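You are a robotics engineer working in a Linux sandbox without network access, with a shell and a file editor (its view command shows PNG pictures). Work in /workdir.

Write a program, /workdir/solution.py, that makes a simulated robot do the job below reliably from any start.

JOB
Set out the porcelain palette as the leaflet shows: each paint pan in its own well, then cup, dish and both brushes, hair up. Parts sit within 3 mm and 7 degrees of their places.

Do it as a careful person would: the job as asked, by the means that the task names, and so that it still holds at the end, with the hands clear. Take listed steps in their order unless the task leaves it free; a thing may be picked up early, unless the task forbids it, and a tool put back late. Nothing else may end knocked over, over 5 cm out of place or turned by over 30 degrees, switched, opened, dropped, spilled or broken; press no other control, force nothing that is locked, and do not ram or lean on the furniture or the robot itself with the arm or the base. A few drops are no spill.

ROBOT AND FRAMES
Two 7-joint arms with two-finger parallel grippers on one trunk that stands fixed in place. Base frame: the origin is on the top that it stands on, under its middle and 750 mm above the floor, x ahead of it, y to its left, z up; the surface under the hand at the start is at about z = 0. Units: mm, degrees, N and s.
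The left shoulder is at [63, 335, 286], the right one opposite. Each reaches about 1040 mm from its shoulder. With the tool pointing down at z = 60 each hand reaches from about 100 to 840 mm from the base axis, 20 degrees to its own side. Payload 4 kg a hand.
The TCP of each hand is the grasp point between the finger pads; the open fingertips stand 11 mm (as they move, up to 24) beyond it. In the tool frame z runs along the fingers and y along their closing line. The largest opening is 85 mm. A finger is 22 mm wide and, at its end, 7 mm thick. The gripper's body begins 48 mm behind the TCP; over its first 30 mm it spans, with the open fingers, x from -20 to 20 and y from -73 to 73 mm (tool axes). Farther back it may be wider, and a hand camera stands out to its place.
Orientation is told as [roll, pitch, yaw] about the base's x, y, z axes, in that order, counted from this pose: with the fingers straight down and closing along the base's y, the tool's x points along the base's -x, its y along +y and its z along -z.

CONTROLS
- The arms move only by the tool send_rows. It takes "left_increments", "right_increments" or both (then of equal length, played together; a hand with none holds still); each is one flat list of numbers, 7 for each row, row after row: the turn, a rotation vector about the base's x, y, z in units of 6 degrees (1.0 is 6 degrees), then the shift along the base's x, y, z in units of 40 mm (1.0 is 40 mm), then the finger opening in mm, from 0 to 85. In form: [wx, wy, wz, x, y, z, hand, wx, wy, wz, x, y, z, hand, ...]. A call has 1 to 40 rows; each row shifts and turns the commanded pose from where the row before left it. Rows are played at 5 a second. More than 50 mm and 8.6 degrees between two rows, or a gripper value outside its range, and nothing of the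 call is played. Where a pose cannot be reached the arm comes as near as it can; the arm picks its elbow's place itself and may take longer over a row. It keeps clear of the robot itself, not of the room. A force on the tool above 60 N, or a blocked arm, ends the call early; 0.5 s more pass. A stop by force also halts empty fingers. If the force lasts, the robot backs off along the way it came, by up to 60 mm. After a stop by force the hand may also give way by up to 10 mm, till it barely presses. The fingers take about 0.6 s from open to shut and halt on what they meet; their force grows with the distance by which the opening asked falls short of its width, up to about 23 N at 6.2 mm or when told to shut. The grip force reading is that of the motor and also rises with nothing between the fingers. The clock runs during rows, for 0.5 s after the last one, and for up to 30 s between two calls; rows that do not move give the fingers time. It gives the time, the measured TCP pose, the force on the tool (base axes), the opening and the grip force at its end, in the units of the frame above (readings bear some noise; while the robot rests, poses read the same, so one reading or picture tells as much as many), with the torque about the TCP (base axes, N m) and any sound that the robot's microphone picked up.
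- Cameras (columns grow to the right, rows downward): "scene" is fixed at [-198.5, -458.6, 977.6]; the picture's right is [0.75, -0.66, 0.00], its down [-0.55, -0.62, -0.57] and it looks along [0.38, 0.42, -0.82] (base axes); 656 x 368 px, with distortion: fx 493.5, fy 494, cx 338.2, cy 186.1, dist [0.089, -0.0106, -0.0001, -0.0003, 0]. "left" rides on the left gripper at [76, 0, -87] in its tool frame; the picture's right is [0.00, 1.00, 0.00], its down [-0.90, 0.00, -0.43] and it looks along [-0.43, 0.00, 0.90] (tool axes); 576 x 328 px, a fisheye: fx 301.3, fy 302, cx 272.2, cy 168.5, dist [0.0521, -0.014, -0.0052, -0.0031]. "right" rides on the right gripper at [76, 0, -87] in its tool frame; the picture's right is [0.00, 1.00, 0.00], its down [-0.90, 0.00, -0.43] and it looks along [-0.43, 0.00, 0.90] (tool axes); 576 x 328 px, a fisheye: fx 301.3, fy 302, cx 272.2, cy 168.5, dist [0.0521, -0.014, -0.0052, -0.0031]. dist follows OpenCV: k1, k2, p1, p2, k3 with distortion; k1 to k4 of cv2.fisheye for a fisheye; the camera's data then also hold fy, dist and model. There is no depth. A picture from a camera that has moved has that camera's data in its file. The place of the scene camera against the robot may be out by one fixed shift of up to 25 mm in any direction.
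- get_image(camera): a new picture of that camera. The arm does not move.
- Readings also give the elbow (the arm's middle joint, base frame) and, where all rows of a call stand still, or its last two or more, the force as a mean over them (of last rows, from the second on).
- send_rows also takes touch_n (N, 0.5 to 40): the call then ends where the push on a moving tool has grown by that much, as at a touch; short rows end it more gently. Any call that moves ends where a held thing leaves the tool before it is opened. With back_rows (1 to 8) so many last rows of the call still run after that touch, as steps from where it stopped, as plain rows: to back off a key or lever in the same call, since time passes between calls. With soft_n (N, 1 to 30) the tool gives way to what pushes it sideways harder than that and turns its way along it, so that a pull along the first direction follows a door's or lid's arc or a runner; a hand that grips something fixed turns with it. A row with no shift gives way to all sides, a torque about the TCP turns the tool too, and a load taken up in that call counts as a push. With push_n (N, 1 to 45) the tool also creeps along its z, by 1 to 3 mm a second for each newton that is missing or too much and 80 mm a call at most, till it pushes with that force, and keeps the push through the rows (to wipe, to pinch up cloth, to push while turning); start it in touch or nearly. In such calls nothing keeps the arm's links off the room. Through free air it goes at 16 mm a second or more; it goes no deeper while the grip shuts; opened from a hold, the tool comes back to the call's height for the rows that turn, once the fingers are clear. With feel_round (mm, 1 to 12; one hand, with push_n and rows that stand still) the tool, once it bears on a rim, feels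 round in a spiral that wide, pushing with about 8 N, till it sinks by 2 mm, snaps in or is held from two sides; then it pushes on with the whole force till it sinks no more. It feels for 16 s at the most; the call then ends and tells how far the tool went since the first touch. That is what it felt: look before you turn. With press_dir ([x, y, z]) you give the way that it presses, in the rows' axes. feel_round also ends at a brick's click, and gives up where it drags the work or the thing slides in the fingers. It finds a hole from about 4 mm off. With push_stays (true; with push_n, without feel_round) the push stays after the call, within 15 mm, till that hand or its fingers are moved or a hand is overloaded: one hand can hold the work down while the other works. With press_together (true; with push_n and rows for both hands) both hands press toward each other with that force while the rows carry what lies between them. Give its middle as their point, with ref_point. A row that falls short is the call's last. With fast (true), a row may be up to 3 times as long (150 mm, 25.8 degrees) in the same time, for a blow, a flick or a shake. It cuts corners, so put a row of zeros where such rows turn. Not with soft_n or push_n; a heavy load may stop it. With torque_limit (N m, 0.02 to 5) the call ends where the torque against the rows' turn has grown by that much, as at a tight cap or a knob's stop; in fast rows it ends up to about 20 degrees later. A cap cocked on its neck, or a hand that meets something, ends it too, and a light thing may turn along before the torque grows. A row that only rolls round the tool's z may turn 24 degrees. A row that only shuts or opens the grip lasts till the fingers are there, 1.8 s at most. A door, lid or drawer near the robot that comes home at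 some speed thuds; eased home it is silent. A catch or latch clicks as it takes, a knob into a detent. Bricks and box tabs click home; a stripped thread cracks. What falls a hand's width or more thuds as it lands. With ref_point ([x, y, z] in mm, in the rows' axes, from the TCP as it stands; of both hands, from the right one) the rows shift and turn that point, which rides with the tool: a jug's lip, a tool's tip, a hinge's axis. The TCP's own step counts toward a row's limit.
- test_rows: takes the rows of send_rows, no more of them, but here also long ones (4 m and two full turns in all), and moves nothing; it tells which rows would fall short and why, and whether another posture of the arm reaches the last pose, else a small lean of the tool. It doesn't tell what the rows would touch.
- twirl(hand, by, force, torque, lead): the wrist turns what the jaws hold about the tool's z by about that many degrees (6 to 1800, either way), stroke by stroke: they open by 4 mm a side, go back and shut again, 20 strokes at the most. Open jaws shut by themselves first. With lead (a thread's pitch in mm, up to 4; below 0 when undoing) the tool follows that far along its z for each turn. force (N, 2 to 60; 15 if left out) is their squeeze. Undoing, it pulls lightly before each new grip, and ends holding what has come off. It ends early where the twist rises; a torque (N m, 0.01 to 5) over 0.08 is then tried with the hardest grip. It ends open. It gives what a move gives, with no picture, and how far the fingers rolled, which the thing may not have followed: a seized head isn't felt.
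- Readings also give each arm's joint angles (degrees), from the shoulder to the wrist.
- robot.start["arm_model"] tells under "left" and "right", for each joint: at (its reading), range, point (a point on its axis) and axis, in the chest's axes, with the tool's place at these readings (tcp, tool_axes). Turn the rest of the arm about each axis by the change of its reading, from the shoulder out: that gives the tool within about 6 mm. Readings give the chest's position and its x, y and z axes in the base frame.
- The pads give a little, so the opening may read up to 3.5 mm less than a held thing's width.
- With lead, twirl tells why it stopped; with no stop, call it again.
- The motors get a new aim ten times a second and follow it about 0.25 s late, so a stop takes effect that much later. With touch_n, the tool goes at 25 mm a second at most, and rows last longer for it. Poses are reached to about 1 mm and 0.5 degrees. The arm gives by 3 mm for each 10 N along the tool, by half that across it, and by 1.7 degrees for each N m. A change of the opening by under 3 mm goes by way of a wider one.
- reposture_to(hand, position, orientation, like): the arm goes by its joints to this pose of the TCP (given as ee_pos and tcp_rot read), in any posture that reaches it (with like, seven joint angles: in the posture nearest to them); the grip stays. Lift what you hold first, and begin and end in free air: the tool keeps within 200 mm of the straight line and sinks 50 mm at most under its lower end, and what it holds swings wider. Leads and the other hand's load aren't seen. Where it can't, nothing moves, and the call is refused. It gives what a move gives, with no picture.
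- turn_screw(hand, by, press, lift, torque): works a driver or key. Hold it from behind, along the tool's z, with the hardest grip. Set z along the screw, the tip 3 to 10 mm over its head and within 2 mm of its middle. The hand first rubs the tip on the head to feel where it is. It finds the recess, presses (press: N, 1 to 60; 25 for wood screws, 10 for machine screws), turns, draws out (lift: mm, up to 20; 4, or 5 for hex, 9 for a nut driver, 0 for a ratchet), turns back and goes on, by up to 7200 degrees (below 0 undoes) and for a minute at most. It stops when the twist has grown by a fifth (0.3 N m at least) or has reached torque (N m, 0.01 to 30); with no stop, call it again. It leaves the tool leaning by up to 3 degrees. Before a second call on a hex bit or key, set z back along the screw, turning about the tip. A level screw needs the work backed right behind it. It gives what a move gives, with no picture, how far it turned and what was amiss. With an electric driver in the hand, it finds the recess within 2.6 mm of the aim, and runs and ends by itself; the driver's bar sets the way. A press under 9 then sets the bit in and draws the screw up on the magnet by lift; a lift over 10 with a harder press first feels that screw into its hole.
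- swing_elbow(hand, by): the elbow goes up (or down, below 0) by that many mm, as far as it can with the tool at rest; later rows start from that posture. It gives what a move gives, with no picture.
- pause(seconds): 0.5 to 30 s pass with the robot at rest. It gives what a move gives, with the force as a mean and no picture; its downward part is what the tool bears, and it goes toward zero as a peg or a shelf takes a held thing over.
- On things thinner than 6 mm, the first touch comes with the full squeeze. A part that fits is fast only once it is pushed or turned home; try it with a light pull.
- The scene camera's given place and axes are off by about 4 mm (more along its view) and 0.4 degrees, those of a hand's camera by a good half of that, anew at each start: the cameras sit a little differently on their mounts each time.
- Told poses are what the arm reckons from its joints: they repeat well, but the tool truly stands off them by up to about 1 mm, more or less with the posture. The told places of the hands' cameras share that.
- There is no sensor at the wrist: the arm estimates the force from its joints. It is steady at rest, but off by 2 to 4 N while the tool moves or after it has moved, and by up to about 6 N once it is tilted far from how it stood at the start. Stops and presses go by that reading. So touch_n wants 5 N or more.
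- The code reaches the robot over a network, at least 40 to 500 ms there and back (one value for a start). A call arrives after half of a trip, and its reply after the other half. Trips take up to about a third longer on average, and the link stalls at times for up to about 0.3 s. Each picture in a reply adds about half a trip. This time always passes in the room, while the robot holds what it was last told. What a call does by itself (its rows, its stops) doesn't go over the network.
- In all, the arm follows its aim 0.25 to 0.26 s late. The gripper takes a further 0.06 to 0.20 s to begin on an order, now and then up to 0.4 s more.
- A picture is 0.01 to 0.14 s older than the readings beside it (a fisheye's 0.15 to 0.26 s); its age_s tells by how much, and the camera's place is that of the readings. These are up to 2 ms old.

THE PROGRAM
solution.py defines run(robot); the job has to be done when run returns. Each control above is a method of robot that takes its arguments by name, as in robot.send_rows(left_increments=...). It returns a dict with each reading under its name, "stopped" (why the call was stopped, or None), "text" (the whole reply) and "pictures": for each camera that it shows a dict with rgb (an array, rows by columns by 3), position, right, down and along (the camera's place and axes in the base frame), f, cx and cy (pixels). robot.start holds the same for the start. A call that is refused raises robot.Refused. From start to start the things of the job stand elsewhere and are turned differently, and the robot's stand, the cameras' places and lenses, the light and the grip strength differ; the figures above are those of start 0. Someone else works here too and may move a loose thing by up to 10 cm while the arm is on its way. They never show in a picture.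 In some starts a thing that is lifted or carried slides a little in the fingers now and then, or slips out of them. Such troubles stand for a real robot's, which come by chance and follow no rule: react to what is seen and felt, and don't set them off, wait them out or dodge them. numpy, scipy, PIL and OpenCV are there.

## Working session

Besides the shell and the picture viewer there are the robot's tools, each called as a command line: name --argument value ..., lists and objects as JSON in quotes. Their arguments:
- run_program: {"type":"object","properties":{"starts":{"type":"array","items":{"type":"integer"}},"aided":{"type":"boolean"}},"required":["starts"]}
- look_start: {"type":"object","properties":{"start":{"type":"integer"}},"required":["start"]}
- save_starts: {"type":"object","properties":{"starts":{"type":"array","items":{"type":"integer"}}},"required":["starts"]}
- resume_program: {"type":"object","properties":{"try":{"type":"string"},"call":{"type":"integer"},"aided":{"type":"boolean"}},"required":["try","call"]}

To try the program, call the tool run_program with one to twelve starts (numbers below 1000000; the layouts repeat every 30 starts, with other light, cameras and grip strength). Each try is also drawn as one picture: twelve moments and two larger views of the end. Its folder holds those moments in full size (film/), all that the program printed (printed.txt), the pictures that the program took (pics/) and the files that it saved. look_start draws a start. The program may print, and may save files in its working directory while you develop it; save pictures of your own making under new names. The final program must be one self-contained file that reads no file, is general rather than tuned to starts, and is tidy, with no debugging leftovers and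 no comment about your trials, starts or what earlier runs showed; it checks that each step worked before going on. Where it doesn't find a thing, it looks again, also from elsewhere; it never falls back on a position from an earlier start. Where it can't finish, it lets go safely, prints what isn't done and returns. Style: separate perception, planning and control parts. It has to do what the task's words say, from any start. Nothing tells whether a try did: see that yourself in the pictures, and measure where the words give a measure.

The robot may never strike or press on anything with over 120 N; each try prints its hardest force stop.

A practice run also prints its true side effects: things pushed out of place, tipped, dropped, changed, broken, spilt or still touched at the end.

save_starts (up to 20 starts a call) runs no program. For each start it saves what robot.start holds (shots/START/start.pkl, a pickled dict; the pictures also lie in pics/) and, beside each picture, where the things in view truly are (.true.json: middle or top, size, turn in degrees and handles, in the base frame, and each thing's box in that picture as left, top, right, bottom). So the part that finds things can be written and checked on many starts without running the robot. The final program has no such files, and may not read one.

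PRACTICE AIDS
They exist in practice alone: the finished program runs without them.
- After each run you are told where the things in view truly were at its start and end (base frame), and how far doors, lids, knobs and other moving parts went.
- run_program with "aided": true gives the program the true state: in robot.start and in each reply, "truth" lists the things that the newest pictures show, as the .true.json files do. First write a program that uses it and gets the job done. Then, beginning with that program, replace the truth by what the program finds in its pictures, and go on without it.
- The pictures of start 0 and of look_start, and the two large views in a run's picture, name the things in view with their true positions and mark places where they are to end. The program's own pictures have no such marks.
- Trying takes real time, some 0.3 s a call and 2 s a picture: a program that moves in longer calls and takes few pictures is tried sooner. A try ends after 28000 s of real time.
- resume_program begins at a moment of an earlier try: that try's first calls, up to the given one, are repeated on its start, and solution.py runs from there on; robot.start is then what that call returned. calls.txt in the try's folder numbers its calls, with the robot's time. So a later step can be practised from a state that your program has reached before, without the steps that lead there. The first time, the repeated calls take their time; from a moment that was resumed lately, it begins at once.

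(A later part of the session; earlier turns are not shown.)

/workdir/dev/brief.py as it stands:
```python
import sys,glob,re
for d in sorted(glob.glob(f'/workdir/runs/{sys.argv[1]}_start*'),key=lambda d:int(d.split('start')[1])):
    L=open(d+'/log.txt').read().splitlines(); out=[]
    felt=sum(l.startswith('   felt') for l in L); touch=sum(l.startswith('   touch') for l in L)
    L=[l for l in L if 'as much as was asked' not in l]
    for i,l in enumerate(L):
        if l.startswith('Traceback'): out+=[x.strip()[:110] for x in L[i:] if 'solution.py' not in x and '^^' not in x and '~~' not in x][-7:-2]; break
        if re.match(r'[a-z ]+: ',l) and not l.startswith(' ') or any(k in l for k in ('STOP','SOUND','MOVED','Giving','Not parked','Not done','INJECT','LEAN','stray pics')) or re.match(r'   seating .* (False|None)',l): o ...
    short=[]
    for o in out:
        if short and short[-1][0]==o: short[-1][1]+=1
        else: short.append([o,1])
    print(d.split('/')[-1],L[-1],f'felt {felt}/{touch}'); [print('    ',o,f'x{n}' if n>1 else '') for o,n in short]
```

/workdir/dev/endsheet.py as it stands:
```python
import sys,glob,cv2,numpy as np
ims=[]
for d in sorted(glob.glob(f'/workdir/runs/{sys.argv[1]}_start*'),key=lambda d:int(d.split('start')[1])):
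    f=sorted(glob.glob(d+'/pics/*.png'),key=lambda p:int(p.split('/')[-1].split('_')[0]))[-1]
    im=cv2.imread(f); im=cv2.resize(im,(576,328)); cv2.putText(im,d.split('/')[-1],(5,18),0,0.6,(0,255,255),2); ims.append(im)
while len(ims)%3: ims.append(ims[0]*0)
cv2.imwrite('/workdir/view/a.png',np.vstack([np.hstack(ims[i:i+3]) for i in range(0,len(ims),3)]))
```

run_program --starts '[46,47,48,49,50,51,52,53,54,55,56,57]' --aided true

```text
start 46: the program ran to its end; ended at 657 s after 419 calls; force stops 0; side effects: none; picture: runs/030_start46/film.png
truly, at the start (base frame, mm): porcelain palette middle [378.0, 60.0, 23.0], turned -87.0 degrees; yellow paint pan middle [167.0, 26.0, 8.0], turned 92.0 degrees; orange paint pan middle [347.0, 394.0, 8.0], turned -3.0 degrees; red paint pan middle [227.0, -275.0, 8.0], turned -73.0 degrees; pink paint pan middle [119.0, 202.0, 8.0], turned 10.0 degrees; purple paint pan middle [445.0, 497.0, 8.0], turned -66.0 degrees; blue paint pan middle [241.0, 70.0, 8.0], turned 112.0 degrees; teal paint pan middle [246.0, 136.0, 8.0], turned -102.0 degrees; green paint pan middle [316.0, -177.0, 8.0], turned -110.0 degrees; ochre paint pan middle [450.0, -183.0, 8.0], turned -83.0 degrees; brown paint pan middle [172.0, -23.0, 8.0], turned -68.0 degrees; grey paint pan middle [432.0, 268.0, 8.0], turned -4.0 degrees; black paint pan middle [569.0, 343.0, 8.0], turned 8.0 degrees; water cup middle [304.0, 310.0, 25.0], turned 172.0 degrees; mixing dish middle [211.0, 454.0, 10.0], turned -15.0 degrees; red mop brush middle [466.0, -332.0, 20.0], turned -105.0 degrees
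truly, at the end (base frame, mm): porcelain palette middle [378.0, 60.0, 23.0], turned -87.0 degrees; yellow paint pan middle [365.0, 162.0, 17.0], turned 93.0 degrees; orange paint pan middle [367.0, 121.0, 17.0], turned -88.0 degrees; red paint pan middle [369.0, 79.0, 17.0], turned -87.0 degrees; pink paint pan middle [371.0, 39.0, 17.0], turned 93.0 degrees; purple paint pan middle [372.0, -2.0, 17.0], turned -87.0 degrees; blue paint pan middle [374.0, -43.0, 17.0], turned 93.0 degrees; teal paint pan middle [315.0, 159.0, 17.0], turned -88.0 degrees; green paint pan middle [316.0, 118.0, 17.0], turned -87.0 degrees; ochre paint pan middle [318.0, 78.0, 17.0], turned -88.0 degrees; brown paint pan middle [320.0, 36.0, 17.0], turned -87.0 degrees; grey paint pan middle [322.0, -4.0, 17.0], turned -87.0 degrees; black paint pan middle [324.0, -45.0, 17.0], turned -87.0 degrees; water cup middle [426.0, 154.0, 35.0], turned 175.0 degrees; mixing dish middle [429.0, 80.0, 20.0], turned 3.0 degrees; red mop brush middle [432.0, 6.0, 105.0], turned -135.0 degrees

start 47: the program ran to its end; ended at 865 s after 458 calls; force stops 0; side effects: none; picture: runs/030_start47/film.png
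truly, at the start (base frame, mm): porcelain palette middle [369.0, 10.0, 23.0], turned -90.0 degrees; yellow paint pan middle [225.0, -188.0, 8.0], turned 139.0 degrees; orange paint pan middle [224.0, 42.0, 8.0], turned 95.0 degrees; red paint pan middle [503.0, -147.0, 8.0], turned -47.0 degrees; pink paint pan middle [208.0, 288.0, 8.0], turned -172.0 degrees; purple paint pan middle [445.0, 182.0, 8.0], turned 109.0 degrees; blue paint pan middle [227.0, -456.0, 8.0], turned 119.0 degrees; teal paint pan middle [451.0, 276.0, 8.0], turned 41.0 degrees; green paint pan middle [411.0, -157.0, 8.0], turned -125.0 degrees; ochre paint pan middle [341.0, -257.0, 8.0], turned -8.0 degrees; brown paint pan middle [233.0, -126.0, 8.0], turned -50.0 degrees; grey paint pan middle [203.0, 165.0, 8.0], turned -123.0 degrees; black paint pan middle [316.0, 306.0, 8.0], turned -41.0 degrees; water cup middle [114.0, 216.0, 25.0], turned -87.0 degrees; mixing dish middle [499.0, 126.0, 10.0], turned -179.0 degrees; red mop brush middle [300.0, -373.0, 20.0], turned -87.0 degrees
truly, at the end (base frame, mm): porcelain palette middle [370.0, 10.0, 23.0], turned -90.0 degrees; yellow paint pan middle [361.0, 113.0, 17.0], turned -89.0 degrees; orange paint pan middle [361.0, 72.0, 17.0], turned 90.0 degrees; red paint pan middle [361.0, 31.0, 17.0], turned -90.0 degrees; pink paint pan middle [361.0, -11.0, 17.0], turned 90.0 degrees; purple paint pan middle [361.0, -51.0, 17.0], turned 90.0 degrees; blue paint pan middle [361.0, -92.0, 17.0], turned 90.0 degrees; teal paint pan middle [310.0, 113.0, 17.0], turned 91.0 degrees; green paint pan middle [310.0, 72.0, 17.0], turned -89.0 degrees; ochre paint pan middle [310.0, 30.0, 17.0], turned 90.0 degrees; brown paint pan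 middle [310.0, -10.0, 17.0], turned -90.0 degrees; grey paint pan middle [310.0, -52.0, 17.0], turned -90.0 degrees; black paint pan middle [310.0, -93.0, 17.0], turned -90.0 degrees; water cup middle [421.0, 103.0, 35.0], turned -88.0 degrees; mixing dish middle [421.0, 29.0, 20.0], turned -90.0 degrees; red mop brush middle [421.0, -45.0, 105.0], turned -151.0 degrees

start 48: the program ran to its end; ended at 711 s after 424 calls; force stops 0; side effects: none; picture: runs/030_start48/film.png
truly, at the start (base frame, mm): porcelain palette middle [383.0, 131.0, 23.0], turned -92.0 degrees; yellow paint pan middle [414.0, -127.0, 8.0], turned 142.0 degrees; orange paint pan middle [107.0, 260.0, 8.0], turned -21.0 degrees; red paint pan middle [169.0, -123.0, 8.0], turned 31.0 degrees; pink paint pan middle [403.0, 349.0, 8.0], turned -124.0 degrees; purple paint pan middle [495.0, 420.0, 8.0], turned 168.0 degrees; blue paint pan middle [242.0, 169.0, 8.0], turned 17.0 degrees; teal paint pan middle [473.0, 322.0, 8.0], turned -51.0 degrees; green paint pan middle [199.0, -189.0, 8.0], turned -116.0 degrees; ochre paint pan middle [345.0, -78.0, 8.0], turned 162.0 degrees; brown paint pan middle [245.0, -5.0, 8.0], turned -70.0 degrees; grey paint pan middle [163.0, 44.0, 8.0], turned 4.0 degrees; black paint pan middle [215.0, 244.0, 8.0], turned 137.0 degrees; water cup middle [222.0, 430.0, 25.0], turned -11.0 degrees; mixing dish middle [313.0, 410.0, 10.0], turned -31.0 degrees; red mop brush middle [370.0, -288.0, 20.0], turned -69.0 degrees
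truly, at the end (base frame, mm): porcelain palette middle [383.0, 131.0, 23.0], turned -92.0 degrees; yellow paint pan middle [378.0, 234.0, 17.0], turned 88.0 degrees; orange paint pan middle [376.0, 192.0, 17.0], turned 88.0 degrees; red paint pan middle [375.0, 152.0, 17.0], turned 88.0 degrees; pink paint pan middle [374.0, 111.0, 17.0], turned -92.0 degrees; purple paint pan middle [372.0, 69.0, 17.0], turned 88.0 degrees; blue paint pan middle [370.0, 29.0, 17.0], turned 88.0 degrees; teal paint pan middle [327.0, 235.0, 17.0], turned -92.0 degrees; green paint pan middle [325.0, 194.0, 17.0], turned -92.0 degrees; ochre paint pan middle [324.0, 154.0, 17.0], turned 88.0 degrees; brown paint pan middle [323.0, 113.0, 17.0], turned -92.0 degrees; grey paint pan middle [321.0, 72.0, 17.0], turned -92.0 degrees; black paint pan middle [319.0, 30.0, 17.0], turned 88.0 degrees; water cup middle [438.0, 221.0, 35.0], turned 2.0 degrees; mixing dish middle [435.0, 146.0, 20.0], turned -2.0 degrees; red mop brush middle [431.0, 72.0, 105.0], turned -135.0 degrees

start 49: the program ran to its end; ended at 781 s after 416 calls; force stops 0; side effects: none; picture: runs/030_start49/film.png
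truly, at the start (base frame, mm): porcelain palette middle [354.0, -69.0, 23.0], turned -94.0 degrees; yellow paint pan middle [425.0, -242.0, 8.0], turned 135.0 degrees; orange paint pan middle [469.0, 323.0, 8.0], turned -2.0 degrees; red paint pan middle [338.0, -268.0, 8.0], turned 16.0 degrees; pink paint pan middle [280.0, 177.0, 8.0], turned 154.0 degrees; purple paint pan middle [374.0, 164.0, 8.0], turned 129.0 degrees; blue paint pan middle [267.0, -273.0, 8.0], turned 112.0 degrees; teal paint pan middle [158.0, 11.0, 8.0], turned -28.0 degrees; green paint pan middle [350.0, -493.0, 8.0], turned -74.0 degrees; ochre paint pan middle [220.0, -75.0, 8.0], turned 132.0 degrees; brown paint pan middle [482.0, -230.0, 8.0], turned 90.0 degrees; grey paint pan middle [485.0, -98.0, 8.0], turned 97.0 degrees; black paint pan middle [232.0, 259.0, 8.0], turned 154.0 degrees; water cup middle [384.0, 379.0, 25.0], turned 120.0 degrees; mixing dish middle [110.0, 214.0, 10.0], turned -8.0 degrees; red mop brush middle [327.0, -418.0, 20.0], turned -77.0 degrees
truly, at the end (base frame, mm): porcelain palette middle [354.0, -69.0, 23.0], turned -94.0 degrees; yellow paint pan middle [352.0, 34.0, 17.0], turned 87.0 degrees; orange paint pan middle [350.0, -7.0, 17.0], turned -94.0 degrees; red paint pan middle [347.0, -48.0, 17.0], turned 86.0 degrees; pink paint pan middle [344.0, -89.0, 17.0], turned 86.0 degrees; purple paint pan middle [342.0, -130.0, 17.0], turned 86.0 degrees; blue paint pan middle [339.0, -171.0, 17.0], turned 87.0 degrees; teal paint pan middle [302.0, 37.0, 17.0], turned -94.0 degrees; green paint pan middle [299.0, -4.0, 17.0], turned -93.0 degrees; ochre paint pan middle [297.0, -45.0, 17.0], turned 86.0 degrees; brown paint pan middle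 [294.0, -86.0, 17.0], turned 87.0 degrees; grey paint pan middle [291.0, -127.0, 17.0], turned 86.0 degrees; black paint pan middle [289.0, -167.0, 17.0], turned 86.0 degrees; water cup middle [412.0, 19.0, 35.0], turned 116.0 degrees; mixing dish middle [407.0, -55.0, 20.0], turned -94.0 degrees; red mop brush middle [402.0, -129.0, 105.0], turned -164.0 degrees

start 50: the program ran to its end; ended at 704 s after 433 calls; force stops 0; side effects: none; picture: runs/030_start50/film.png
truly, at the start (base frame, mm): porcelain palette middle [368.0, 8.0, 23.0], turned -97.0 degrees; yellow paint pan middle [228.0, -86.0, 8.0], turned -81.0 degrees; orange paint pan middle [529.0, 348.0, 8.0], turned -29.0 degrees; red paint pan middle [209.0, -190.0, 8.0], turned 77.0 degrees; pink paint pan middle [193.0, 33.0, 8.0], turned 57.0 degrees; purple paint pan middle [119.0, 245.0, 8.0], turned 148.0 degrees; blue paint pan middle [456.0, -172.0, 8.0], turned 33.0 degrees; teal paint pan middle [249.0, 240.0, 8.0], turned 113.0 degrees; green paint pan middle [97.0, -72.0, 8.0], turned -159.0 degrees; ochre paint pan middle [464.0, -285.0, 8.0], turned 11.0 degrees; brown paint pan middle [197.0, 84.0, 8.0], turned -78.0 degrees; grey paint pan middle [423.0, 338.0, 8.0], turned -13.0 degrees; black paint pan middle [372.0, 341.0, 8.0], turned 97.0 degrees; water cup middle [151.0, 456.0, 25.0], turned -9.0 degrees; mixing dish middle [346.0, 271.0, 10.0], turned 54.0 degrees; red mop brush middle [313.0, -299.0, 20.0], turned -102.0 degrees
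truly, at the end (base frame, mm): porcelain palette middle [368.0, 8.0, 23.0], turned -97.0 degrees; yellow paint pan middle [372.0, 111.0, 17.0], turned -97.0 degrees; orange paint pan middle [367.0, 70.0, 17.0], turned -97.0 degrees; red paint pan middle [362.0, 29.0, 17.0], turned 83.0 degrees; pink paint pan middle [357.0, -12.0, 17.0], turned 83.0 degrees; purple paint pan middle [352.0, -52.0, 17.0], turned -97.0 degrees; blue paint pan middle [346.0, -92.0, 17.0], turned 83.0 degrees; teal paint pan middle [321.0, 117.0, 17.0], turned 83.0 degrees; green paint pan middle [316.0, 76.0, 17.0], turned -97.0 degrees; ochre paint pan middle [311.0, 35.0, 17.0], turned 83.0 degrees; brown paint pan middle [306.0, -5.0, 17.0], turned -97.0 degrees; grey paint pan middle [301.0, -46.0, 17.0], turned -97.0 degrees; black paint pan middle [296.0, -86.0, 17.0], turned 83.0 degrees; water cup middle [431.0, 93.0, 35.0], turned -17.0 degrees; mixing dish middle [421.0, 19.0, 20.0], turned 83.0 degrees; red mop brush middle [412.0, -54.0, 105.0], turned -150.0 degrees

start 51: the program ran to its end; ended at 813 s after 445 calls; force stops 0; side effects: none; picture: runs/030_start51/film.png
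truly, at the start (base frame, mm): porcelain palette middle [412.0, -67.0, 23.0], turned -90.0 degrees; yellow paint pan middle [527.0, -267.0, 8.0], turned -101.0 degrees; orange paint pan middle [411.0, 220.0, 8.0], turned 84.0 degrees; red paint pan middle [263.0, 7.0, 8.0], turned 79.0 degrees; pink paint pan middle [387.0, 111.0, 8.0], turned -5.0 degrees; purple paint pan middle [469.0, 228.0, 8.0], turned 51.0 degrees; blue paint pan middle [373.0, -247.0, 8.0], turned 127.0 degrees; teal paint pan middle [159.0, 178.0, 8.0], turned 59.0 degrees; green paint pan middle [489.0, -397.0, 8.0], turned 91.0 degrees; ochre paint pan middle [123.0, -107.0, 8.0], turned 123.0 degrees; brown paint pan middle [148.0, -335.0, 8.0], turned 36.0 degrees; grey paint pan middle [280.0, -123.0, 8.0], turned 124.0 degrees; black paint pan middle [391.0, 317.0, 8.0], turned 3.0 degrees; water cup middle [222.0, 298.0, 25.0], turned -97.0 degrees; mixing dish middle [542.0, 246.0, 10.0], turned -71.0 degrees; red mop brush middle [341.0, -407.0, 20.0], turned -100.0 degrees
truly, at the end (base frame, mm): porcelain palette middle [412.0, -67.0, 23.0], turned -90.0 degrees; yellow paint pan middle [403.0, 35.0, 17.0], turned -90.0 degrees; orange paint pan middle [403.0, -6.0, 17.0], turned 90.0 degrees; red paint pan middle [404.0, -47.0, 17.0], turned 90.0 degrees; pink paint pan middle [404.0, -87.0, 17.0], turned -89.0 degrees; purple paint pan middle [404.0, -129.0, 17.0], turned 91.0 degrees; blue paint pan middle [404.0, -169.0, 17.0], turned 91.0 degrees; teal paint pan middle [352.0, 35.0, 17.0], turned 91.0 degrees; green paint pan middle [352.0, -6.0, 17.0], turned 90.0 degrees; ochre paint pan middle [353.0, -47.0, 17.0], turned 91.0 degrees; brown paint pan middle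 [353.0, -88.0, 17.0], turned -89.0 degrees; grey paint pan middle [354.0, -129.0, 17.0], turned 91.0 degrees; black paint pan middle [354.0, -170.0, 17.0], turned 90.0 degrees; water cup middle [463.0, 26.0, 35.0], turned -98.0 degrees; mixing dish middle [464.0, -48.0, 20.0], turned 90.0 degrees; red mop brush middle [464.0, -122.0, 105.0], turned -165.0 degrees

start 52: the program ran to its end; ended at 944 s after 479 calls; force stops 0; side effects: none; picture: runs/030_start52/film.png
truly, at the start (base frame, mm): porcelain palette middle [374.0, -15.0, 23.0], turned -96.0 degrees; yellow paint pan middle [462.0, -185.0, 8.0], turned 80.0 degrees; orange paint pan middle [506.0, 21.0, 8.0], turned -20.0 degrees; red paint pan middle [163.0, -18.0, 8.0], turned -164.0 degrees; pink paint pan middle [489.0, 160.0, 8.0], turned 79.0 degrees; purple paint pan middle [383.0, 262.0, 8.0], turned 155.0 degrees; blue paint pan middle [386.0, -217.0, 8.0], turned -63.0 degrees; teal paint pan middle [226.0, 39.0, 8.0], turned -175.0 degrees; green paint pan middle [207.0, -94.0, 8.0], turned -65.0 degrees; ochre paint pan middle [243.0, -255.0, 8.0], turned -131.0 degrees; brown paint pan middle [303.0, -222.0, 8.0], turned -116.0 degrees; grey paint pan middle [375.0, 193.0, 8.0], turned 176.0 degrees; black paint pan middle [527.0, 266.0, 8.0], turned 20.0 degrees; water cup middle [207.0, 128.0, 25.0], turned -158.0 degrees; mixing dish middle [117.0, 189.0, 10.0], turned 126.0 degrees; red mop brush middle [299.0, -411.0, 20.0], turned -56.0 degrees
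truly, at the end (base frame, mm): porcelain palette middle [374.0, -15.0, 23.0], turned -96.0 degrees; yellow paint pan middle [377.0, 88.0, 17.0], turned 84.0 degrees; orange paint pan middle [372.0, 47.0, 17.0], turned -96.0 degrees; red paint pan middle [368.0, 6.0, 17.0], turned -96.0 degrees; pink paint pan middle [363.0, -35.0, 17.0], turned 84.0 degrees; purple paint pan middle [359.0, -76.0, 17.0], turned 83.0 degrees; blue paint pan middle [354.0, -116.0, 17.0], turned -96.0 degrees; teal paint pan middle [326.0, 93.0, 17.0], turned -97.0 degrees; green paint pan middle [321.0, 53.0, 17.0], turned -96.0 degrees; ochre paint pan middle [317.0, 11.0, 17.0], turned -97.0 degrees; brown paint pan middle [313.0, -30.0, 17.0], turned -96.0 degrees; grey paint pan middle [308.0, -70.0, 17.0], turned -96.0 degrees; black paint pan middle [304.0, -111.0, 17.0], turned 83.0 degrees; water cup middle [435.0, 71.0, 35.0], turned -165.0 degrees; mixing dish middle [427.0, -3.0, 20.0], turned 174.0 degrees; red mop brush middle [419.0, -76.0, 105.0], turned -149.0 degrees

start 53: the program ran to its end; ended at 864 s after 539 calls; force stops 0; side effects: none; picture: runs/030_start53/film.png
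truly, at the start (base frame, mm): porcelain palette middle [412.0, 79.0, 23.0], turned -93.0 degrees; yellow paint pan middle [284.0, -104.0, 8.0], turned 95.0 degrees; orange paint pan middle [384.0, 263.0, 8.0], turned -84.0 degrees; red paint pan middle [278.0, -13.0, 8.0], turned -131.0 degrees; pink paint pan middle [209.0, 244.0, 8.0], turned 51.0 degrees; purple paint pan middle [523.0, 318.0, 8.0], turned 57.0 degrees; blue paint pan middle [232.0, 145.0, 8.0], turned -21.0 degrees; teal paint pan middle [444.0, 316.0, 8.0], turned 62.0 degrees; green paint pan middle [294.0, -404.0, 8.0], turned -156.0 degrees; ochre paint pan middle [381.0, -158.0, 8.0], turned -172.0 degrees; brown paint pan middle [176.0, -54.0, 8.0], turned 90.0 degrees; grey paint pan middle [110.0, 399.0, 8.0], turned -33.0 degrees; black paint pan middle [318.0, 415.0, 8.0], turned -3.0 degrees; water cup middle [457.0, 436.0, 25.0], turned -36.0 degrees; mixing dish middle [300.0, 329.0, 10.0], turned -4.0 degrees; red mop brush middle [369.0, -285.0, 20.0], turned -58.0 degrees
truly, at the end (base frame, mm): porcelain palette middle [412.0, 79.0, 23.0], turned -93.0 degrees; yellow paint pan middle [409.0, 182.0, 17.0], turned 88.0 degrees; orange paint pan middle [407.0, 141.0, 17.0], turned -92.0 degrees; red paint pan middle [405.0, 100.0, 17.0], turned -92.0 degrees; pink paint pan middle [403.0, 59.0, 17.0], turned 87.0 degrees; purple paint pan middle [401.0, 17.0, 17.0], turned 87.0 degrees; blue paint pan middle [399.0, -23.0, 17.0], turned -92.0 degrees; teal paint pan middle [357.0, 184.0, 17.0], turned 87.0 degrees; green paint pan middle [356.0, 143.0, 17.0], turned -93.0 degrees; ochre paint pan middle [354.0, 102.0, 17.0], turned -93.0 degrees; brown paint pan middle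 [351.0, 61.0, 17.0], turned 87.0 degrees; grey paint pan middle [350.0, 20.0, 17.0], turned 87.0 degrees; black paint pan middle [348.0, -21.0, 17.0], turned -93.0 degrees; water cup middle [469.0, 168.0, 35.0], turned -39.0 degrees; mixing dish middle [465.0, 94.0, 20.0], turned -3.0 degrees; red mop brush middle [461.0, 21.0, 105.0], turned -135.0 degrees

start 54: the program ran to its end; ended at 697 s after 452 calls; force stops 0; side effects: none; picture: runs/030_start54/film.png
truly, at the start (base frame, mm): porcelain palette middle [377.0, -92.0, 23.0], turned 7.0 degrees; yellow paint pan middle [374.0, -252.0, 8.0], turned -65.0 degrees; orange paint pan middle [240.0, 289.0, 8.0], turned -172.0 degrees; red paint pan middle [223.0, -333.0, 8.0], turned -179.0 degrees; pink paint pan middle [205.0, -134.0, 8.0], turned -28.0 degrees; purple paint pan middle [413.0, 249.0, 8.0], turned -55.0 degrees; blue paint pan middle [467.0, -242.0, 8.0], turned -165.0 degrees; teal paint pan middle [338.0, 278.0, 8.0], turned -128.0 degrees; green paint pan middle [187.0, -432.0, 8.0], turned 1.0 degrees; ochre paint pan middle [177.0, -65.0, 8.0], turned -68.0 degrees; brown paint pan middle [139.0, 12.0, 8.0], turned 148.0 degrees; grey paint pan middle [436.0, 157.0, 8.0], turned 103.0 degrees; black paint pan middle [462.0, 377.0, 8.0], turned 141.0 degrees; water cup middle [323.0, 90.0, 25.0], turned -157.0 degrees; mixing dish middle [203.0, 148.0, 10.0], turned -9.0 degrees; red mop brush middle [494.0, -399.0, 20.0], turned -57.0 degrees
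truly, at the end (base frame, mm): porcelain palette middle [377.0, -92.0, 23.0], turned 7.0 degrees; yellow paint pan middle [277.0, -112.0, 17.0], turned 7.0 degrees; orange paint pan middle [318.0, -108.0, 17.0], turned -173.0 degrees; red paint pan middle [358.0, -103.0, 17.0], turned -174.0 degrees; pink paint pan middle [399.0, -98.0, 17.0], turned 6.0 degrees; purple paint pan middle [440.0, -93.0, 17.0], turned -173.0 degrees; blue paint pan middle [480.0, -88.0, 17.0], turned -174.0 degrees; teal paint pan middle [283.0, -163.0, 17.0], turned -173.0 degrees; green paint pan middle [324.0, -158.0, 17.0], turned 6.0 degrees; ochre paint pan middle [364.0, -153.0, 17.0], turned 7.0 degrees; brown paint pan middle [405.0, -149.0, 17.0], turned -174.0 degrees; grey paint pan middle [446.0, -143.0, 17.0], turned -173.0 degrees; black paint pan middle [486.0, -139.0, 17.0], turned 7.0 degrees; water cup middle [280.0, -52.0, 35.0], turned -150.0 degrees; mixing dish middle [354.0, -43.0, 20.0], turned 7.0 degrees; red mop brush middle [427.0, -34.0, 105.0], turned -149.0 degrees

start 55: the program ran to its end; ended at 743 s after 448 calls; force stops 0; side effects: none; picture: runs/030_start55/film.png
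truly, at the start (base frame, mm): porcelain palette middle [340.0, -6.0, 23.0], turned -84.0 degrees; yellow paint pan middle [245.0, -262.0, 8.0], turned -7.0 degrees; orange paint pan middle [355.0, 188.0, 8.0], turned 6.0 degrees; red paint pan middle [146.0, -119.0, 8.0], turned 39.0 degrees; pink paint pan middle [154.0, -56.0, 8.0], turned -31.0 degrees; purple paint pan middle [291.0, 290.0, 8.0], turned -119.0 degrees; blue paint pan middle [440.0, -221.0, 8.0], turned -7.0 degrees; teal paint pan middle [167.0, 35.0, 8.0], turned 148.0 degrees; green paint pan middle [431.0, -473.0, 8.0], turned -145.0 degrees; ochre paint pan middle [287.0, -257.0, 8.0], turned 177.0 degrees; brown paint pan middle [250.0, -182.0, 8.0], turned 17.0 degrees; grey paint pan middle [129.0, 258.0, 8.0], turned -115.0 degrees; black paint pan middle [216.0, 330.0, 8.0], turned -40.0 degrees; water cup middle [349.0, 465.0, 25.0], turned 70.0 degrees; mixing dish middle [114.0, 126.0, 10.0], turned 141.0 degrees; red mop brush middle [335.0, -366.0, 20.0], turned -88.0 degrees
truly, at the end (base frame, mm): porcelain palette middle [340.0, -6.0, 23.0], turned -84.0 degrees; yellow paint pan middle [321.0, 95.0, 17.0], turned 96.0 degrees; orange paint pan middle [325.0, 54.0, 17.0], turned 96.0 degrees; red paint pan middle [329.0, 13.0, 17.0], turned 97.0 degrees; pink paint pan middle [333.0, -28.0, 17.0], turned -84.0 degrees; purple paint pan middle [338.0, -69.0, 17.0], turned -83.0 degrees; blue paint pan middle [342.0, -109.0, 17.0], turned -84.0 degrees; teal paint pan middle [270.0, 89.0, 17.0], turned 95.0 degrees; green paint pan middle [274.0, 48.0, 17.0], turned -84.0 degrees; ochre paint pan middle [279.0, 8.0, 17.0], turned -84.0 degrees; brown paint pan middle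 [282.0, -33.0, 17.0], turned 96.0 degrees; grey paint pan middle [287.0, -74.0, 17.0], turned -83.0 degrees; black paint pan middle [292.0, -115.0, 17.0], turned -84.0 degrees; water cup middle [381.0, 91.0, 35.0], turned 76.0 degrees; mixing dish middle [389.0, 17.0, 20.0], turned 96.0 degrees; red mop brush middle [397.0, -56.0, 105.0], turned -150.0 degrees

start 56: the program ran to its end; ended at 641 s after 399 calls; force stops 0; side effects: none; picture: runs/030_start56/film.png
truly, at the start (base frame, mm): porcelain palette middle [332.0, -38.0, 23.0], turned -94.0 degrees; yellow paint pan middle [345.0, -260.0, 8.0], turned -33.0 degrees; orange paint pan middle [452.0, 254.0, 8.0], turned -51.0 degrees; red paint pan middle [136.0, -184.0, 8.0], turned -12.0 degrees; pink paint pan middle [221.0, 187.0, 8.0], turned 78.0 degrees; purple paint pan middle [243.0, 402.0, 8.0], turned -98.0 degrees; blue paint pan middle [158.0, 11.0, 8.0], turned -99.0 degrees; teal paint pan middle [424.0, 366.0, 8.0], turned 128.0 degrees; green paint pan middle [190.0, -100.0, 8.0], turned -129.0 degrees; ochre paint pan middle [482.0, -75.0, 8.0], turned -160.0 degrees; brown paint pan middle [390.0, -211.0, 8.0], turned -85.0 degrees; grey paint pan middle [360.0, 336.0, 8.0], turned 133.0 degrees; black paint pan middle [507.0, 209.0, 8.0], turned -101.0 degrees; water cup middle [378.0, 255.0, 25.0], turned -178.0 degrees; mixing dish middle [488.0, 146.0, 10.0], turned -88.0 degrees; red mop brush middle [271.0, -441.0, 20.0], turned -70.0 degrees
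truly, at the end (base frame, mm): porcelain palette middle [332.0, -38.0, 23.0], turned -94.0 degrees; yellow paint pan middle [331.0, 66.0, 17.0], turned -95.0 degrees; orange paint pan middle [329.0, 24.0, 17.0], turned -95.0 degrees; red paint pan middle [325.0, -16.0, 17.0], turned -94.0 degrees; pink paint pan middle [322.0, -57.0, 17.0], turned 85.0 degrees; purple paint pan middle [319.0, -98.0, 17.0], turned -94.0 degrees; blue paint pan middle [315.0, -139.0, 17.0], turned -94.0 degrees; teal paint pan middle [280.0, 69.0, 17.0], turned 86.0 degrees; green paint pan middle [277.0, 29.0, 17.0], turned -94.0 degrees; ochre paint pan middle [275.0, -12.0, 17.0], turned -94.0 degrees; brown paint pan middle [271.0, -54.0, 17.0], turned -95.0 degrees; grey paint pan middle [268.0, -94.0, 17.0], turned 85.0 degrees; black paint pan middle [265.0, -135.0, 17.0], turned -95.0 degrees; water cup middle [391.0, 50.0, 35.0], turned 178.0 degrees; mixing dish middle [385.0, -24.0, 20.0], turned -94.0 degrees; red mop brush middle [379.0, -97.0, 105.0], turned -149.0 degrees

start 57: the program ran to its end; ended at 963 s after 493 calls; force stops 0; side effects: none; picture: runs/030_start57/film.png
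truly, at the start (base frame, mm): porcelain palette middle [239.0, 22.0, 23.0], turned -24.0 degrees; yellow paint pan middle [460.0, 160.0, 8.0], turned -138.0 degrees; orange paint pan middle [358.0, 474.0, 8.0], turned -80.0 degrees; red paint pan middle [515.0, -296.0, 8.0], turned -170.0 degrees; pink paint pan middle [345.0, 277.0, 8.0], turned 126.0 degrees; purple paint pan middle [384.0, 212.0, 8.0], turned 104.0 degrees; blue paint pan middle [370.0, -178.0, 8.0], turned 78.0 degrees; teal paint pan middle [281.0, 301.0, 8.0], turned 48.0 degrees; green paint pan middle [441.0, -155.0, 8.0], turned 17.0 degrees; ochre paint pan middle [449.0, 19.0, 8.0], turned -149.0 degrees; brown paint pan middle [215.0, -386.0, 8.0], turned 92.0 degrees; grey paint pan middle [258.0, 216.0, 8.0], turned -2.0 degrees; black paint pan middle [332.0, 221.0, 8.0], turned 68.0 degrees; water cup middle [390.0, 349.0, 25.0], turned -148.0 degrees; mixing dish middle [519.0, 383.0, 10.0], turned 34.0 degrees; red mop brush middle [282.0, -312.0, 20.0], turned -91.0 degrees
truly, at the end (base frame, mm): porcelain palette middle [239.0, 22.0, 23.0], turned -24.0 degrees; yellow paint pan middle [142.0, 56.0, 17.0], turned 156.0 degrees; orange paint pan middle [180.0, 39.0, 17.0], turned 156.0 degrees; red paint pan middle [217.0, 23.0, 17.0], turned 156.0 degrees; pink paint pan middle [254.0, 6.0, 17.0], turned 156.0 degrees; purple paint pan middle [292.0, -10.0, 17.0], turned 156.0 degrees; blue paint pan middle [329.0, -27.0, 17.0], turned 156.0 degrees; teal paint pan middle [121.0, 10.0, 17.0], turned -24.0 degrees; green paint pan middle [159.0, -8.0, 17.0], turned -24.0 degrees; ochre paint pan middle [197.0, -24.0, 17.0], turned 156.0 degrees; brown paint pan middle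 [234.0, -40.0, 17.0], turned 157.0 degrees; grey paint pan middle [272.0, -57.0, 17.0], turned -24.0 degrees; black paint pan middle [309.0, -73.0, 17.0], turned 156.0 degrees; water cup middle [176.0, 106.0, 35.0], turned -142.0 degrees; mixing dish middle [243.0, 77.0, 20.0], turned 67.0 degrees; red mop brush middle [311.0, 48.0, 105.0], turned -120.0 degrees
```

```bash
cd /workdir; python3 dev/brief.py 030 | grep -v "seating .* pic"
```

```text
030_start46 END 657.4 16 cpu 41 felt 0/16
     LEAN red brush [0.22 0.32] true 0 
     LEAN black brush [0.28 0.64] true None 
030_start47 END 864.7 16 cpu 45 felt 0/16
     LEAN red brush [0.31 0.74] true 0 
     LEAN black brush [0.33 0.33] true None 
030_start48 END 710.6 16 cpu 41 felt 0/16
     LEAN red brush [0.11 0.89] true 0 
     LEAN black brush [0.57 0.76] true None 
030_start49 END 780.6 16 cpu 41 felt 1/16
     LEAN red brush [0.13 0.76] true 0 
     LEAN black brush [0.21 0.94] true None 
030_start50 END 704.1 16 cpu 41 felt 1/16
     LEAN red brush [0.86 0.69] true 1 
     LEAN black brush [0.28 1.04] true None 
030_start51 END 813.0 16 cpu 41 felt 1/16
     yellow pan: the fingers closed to 0.0 mm 
     MOVED pic 20 yellow paint pan [527.0, -267.0, 8.0] -101.0 -> [457.0, -219.0, 8.0] -98.0 0 
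     stray pics [20, 21, 22] False share 0.08 true ([457.0, -219.0, 8.0], 0) 
     LEAN red brush [0.37 0.18] true 0 
     LEAN black brush [0.71 2.35] true None 
030_start52 END 943.4 16 cpu 47 felt 0/16
     STOP right 671.5 stopped in row 5 (right hand): the held thing left the tool; the commanded pose is now the measured one [116.2 188.8  82.2  36.4   0.2] 0.0 
     dish: it slipped from the fingers 
     stray pics [85, 86, 87] False share 0.64 true ([114.0, 193.0, 10.0], 0) 
     LEAN red brush [0.49 0.63] true 0 
     LEAN black brush [0.18 1.03] true None 
030_start53 END 863.7 16 cpu 48 felt 0/16
     green pan: the fingers closed to 0.0 mm 
     MOVED pic 52 green paint pan [294.0, -404.0, 8.0] -156.0 -> [256.0, -353.0, 8.0] -156.0 0 
     stray pics [52, 53, 54] False share 0.37 true ([256.0, -353.0, 8.0], 0) 
     LEAN red brush [0.15 0.6 ] true 0 
     LEAN black brush [ 0.44 10.01] true None 
030_start54 END 696.7 16 cpu 39 felt 0/16
     LEAN red brush [0.27 0.4 ] true 0 
     LEAN black brush [2.24 0.67] true None 
     LEAN black brush [0.6  1.14] true None 
030_start55 END 743.2 16 cpu 40 felt 0/16
     LEAN red brush [0.41 0.54] true 0 
     LEAN black brush [0.41 0.71] true None 
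030_start56 END 641.1 16 cpu 38 felt 0/16
     LEAN red brush [0.29 0.63] true 0 
     LEAN black brush [0.53 0.45] true None 
030_start57 END 962.6 16 cpu 46 felt 1/16
     LEAN red brush [0.43 0.7 ] true 0 
     LEAN black brush [0.58 0.43] true None 
```

```bash
cd /workdir; sed -n '/^black brush/,$p' runs/030_start53/log.txt | cut -c1-220 | head -40; sed -n '/^black brush/,$p' runs/030_start51/log.txt | cut -c1-220 | head -14; python3 dev/endsheet.py 030
```

```text
black brush 765.4
   pick left [ 327.28 -250.74   36.78   32.1   -30.  ] 30.0 pic 119 j3 -29.6
   gripped pic 120 w 8.0 d [-0.59  0.    0.27] [ 0.    0.01 -0.  ] 10 10 true-est [-0.16  0.12  0.2 ] tilt 90
   over seat pic 121 w 8.0 d [ 0.1  -0.16 -0.49] [-0.  0.  0.] 10 10
   pal 231 249 231 249 [-1.62 -1.11  0.71 -0.05  0.07  0.05]
   touch [-0.15 -0.4   9.57  0.1   0.12]
   pal 267 296 267 296 [-0.13 -0.17  0.4  -0.07  0.11 -0.03]
   LEAN black brush [ 0.44 10.01] true None
   placed pic 122 None
   seating black brush True pic 122 49 54 [ 0.09 -0.07  0.05 -0.2   0.38  0.  ]
review 803.2
   pal 335 405 335 405 [ 1.35  0.05  0.6  -0.03 -0.05 -0.19]
   seating yellow pan False pic 124 27 40 [ 1.57  1.31  0.39 -0.04  0.01 -0.32]
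   seating yellow pan None pic 125 18 27 [-0.34  0.86  0.57 -0.03 -0.04 -0.32]
   seating yellow pan True pic 126 38 40 [ 0.21 -0.36 -0.3  -0.06  0.01  0.18]
   seating yellow pan True pic 127 35 40 [ 0.06  0.45 -0.03 -0.02 -0.02  0.07]
   seating yellow pan True pic 128 38 40 [-0.01  0.49  0.07 -0.03 -0.02  0.49]
   seating orange pan True pic 124 30 40 [ 0.61  0.91  0.37 -0.04 -0.    0.26]
   seating red pan True pic 124 40 40 [ 0.39  0.51  0.36 -0.03 -0.03 -0.36]
   seating pink pan True pic 124 26 40 [ 0.19  0.79  0.37 -0.04 -0.01 -0.62]
   seating purple pan True pic 124 35 40 [ 0.57  0.47  0.36 -0.03 -0.02 -0.21]
   seating blue pan True pic 124 40 40 [-0.14  0.5   0.37 -0.02 -0.02  0.31]
   seating teal pan False pic 124 28 40 [ 2.01  0.81  0.38 -0.04 -0.01 -0.37]
   seating teal pan True pic 125 33 40 [ 0.44  0.97  0.62 -0.03 -0.04 -0.3 ]
   seating green pan False pic 124 35 40 [ 1.06  1.38  0.39 -0.04 -0.01  0.82]
   seating green pan True pic 125 40 40 [-0.07  0.69  0.61  0.   -0.04 -0.4 ]
   seating ochre pan False pic 124 31 40 [ 0.54  1.42  0.37 -0.04 -0.01  0.27]
   seating ochre pan False pic 125 28 40 [-0.61  1.86  0.65 -0.02 -0.05 -0.16]
   unwind left [-88.   7. -99.  72.   7. 110.  -8.] [  4.  -2.   2.  73.   0. 109.  -2.]
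   seating ochre pan True pic 129 40 40 [-0.19  0.6  -0.42 -0.01  0.02 -0.33]
   seating ochre pan True pic 130 40 40 [-0.23  0.37  0.25 -0.02 -0.   -0.23]
   seating ochre pan True pic 131 40 40 [-0.33  0.4   0.25 -0.03 -0.06 -0.14]
   seating brown pan True pic 124 40 40 [ 0.04 -0.01  0.37 -0.02 -0.03 -0.01]
   seating grey pan True pic 124 23 40 [ 0.36  1.09  0.4  -0.04 -0.01  0.05]
   seating black pan True pic 124 40 40 [ 0.18  0.21  0.4  -0.01 -0.02 -0.29]
   seating cup False pic 124 14 60 [ 0.49  0.51  0.31 -0.04  0.    0.  ]
   seating cup True pic 125 51 84 [ 0.17  0.68  0.5   0.02 -0.04  0.01]
   seating dish True pic 124 49 71 [ 1.08  0.41  0.3  -0.04 -0.01  0.19]
   seating red brush None pic 124 5 5 [-0.07  0.01  0.36 -0.01 -0.35  0.  ]
   seating red brush True pic 125 56 56 [-0.19 -0.03  0.5   0.1   0.4  -0.  ]
black brush 720.0
   unwind right [110. -28.  60.  74.  27. 117. -41.] [ 19.  -3.  15.  74.   1. 109.  -3.]
   pick right [ 333.06 -354.24   36.78  -10.3   -30.  ] 30.0 pic 94 j3 15.4
   gripped pic 95 w 8.0 d [-0.7  -0.01  0.46] [-0.   -0.01 -0.  ] 10 10
   over seat pic 96 w 8.0 d [0.03 0.11 0.15] [-0.  0.  0.] 10 10
   pal 197 210 197 210 [-2.27 -0.69 -0.43  0.    0.04  0.16]
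   touch [ 0.68 -1.09  1.95  0.   -0.11]
   pal 244 274 245 274 [-0.22  0.21 -0.39 -0.01  0.06 -0.06]
   LEAN black brush [0.71 2.35] true None
   placed pic 97 None
   seating black brush True pic 97 48 56 [ 0.99  0.05  0.22  0.2  -0.65 -0.  ]
review 767.7
   unwind right [-98. -15. -71.  72. -15. 112.  22.] [  2.  -2.  -0.  73.   0. 109.  -2.]
   pal 398 435 398 435 [0.83 0.64 0.15 0.   0.03 0.06]
```

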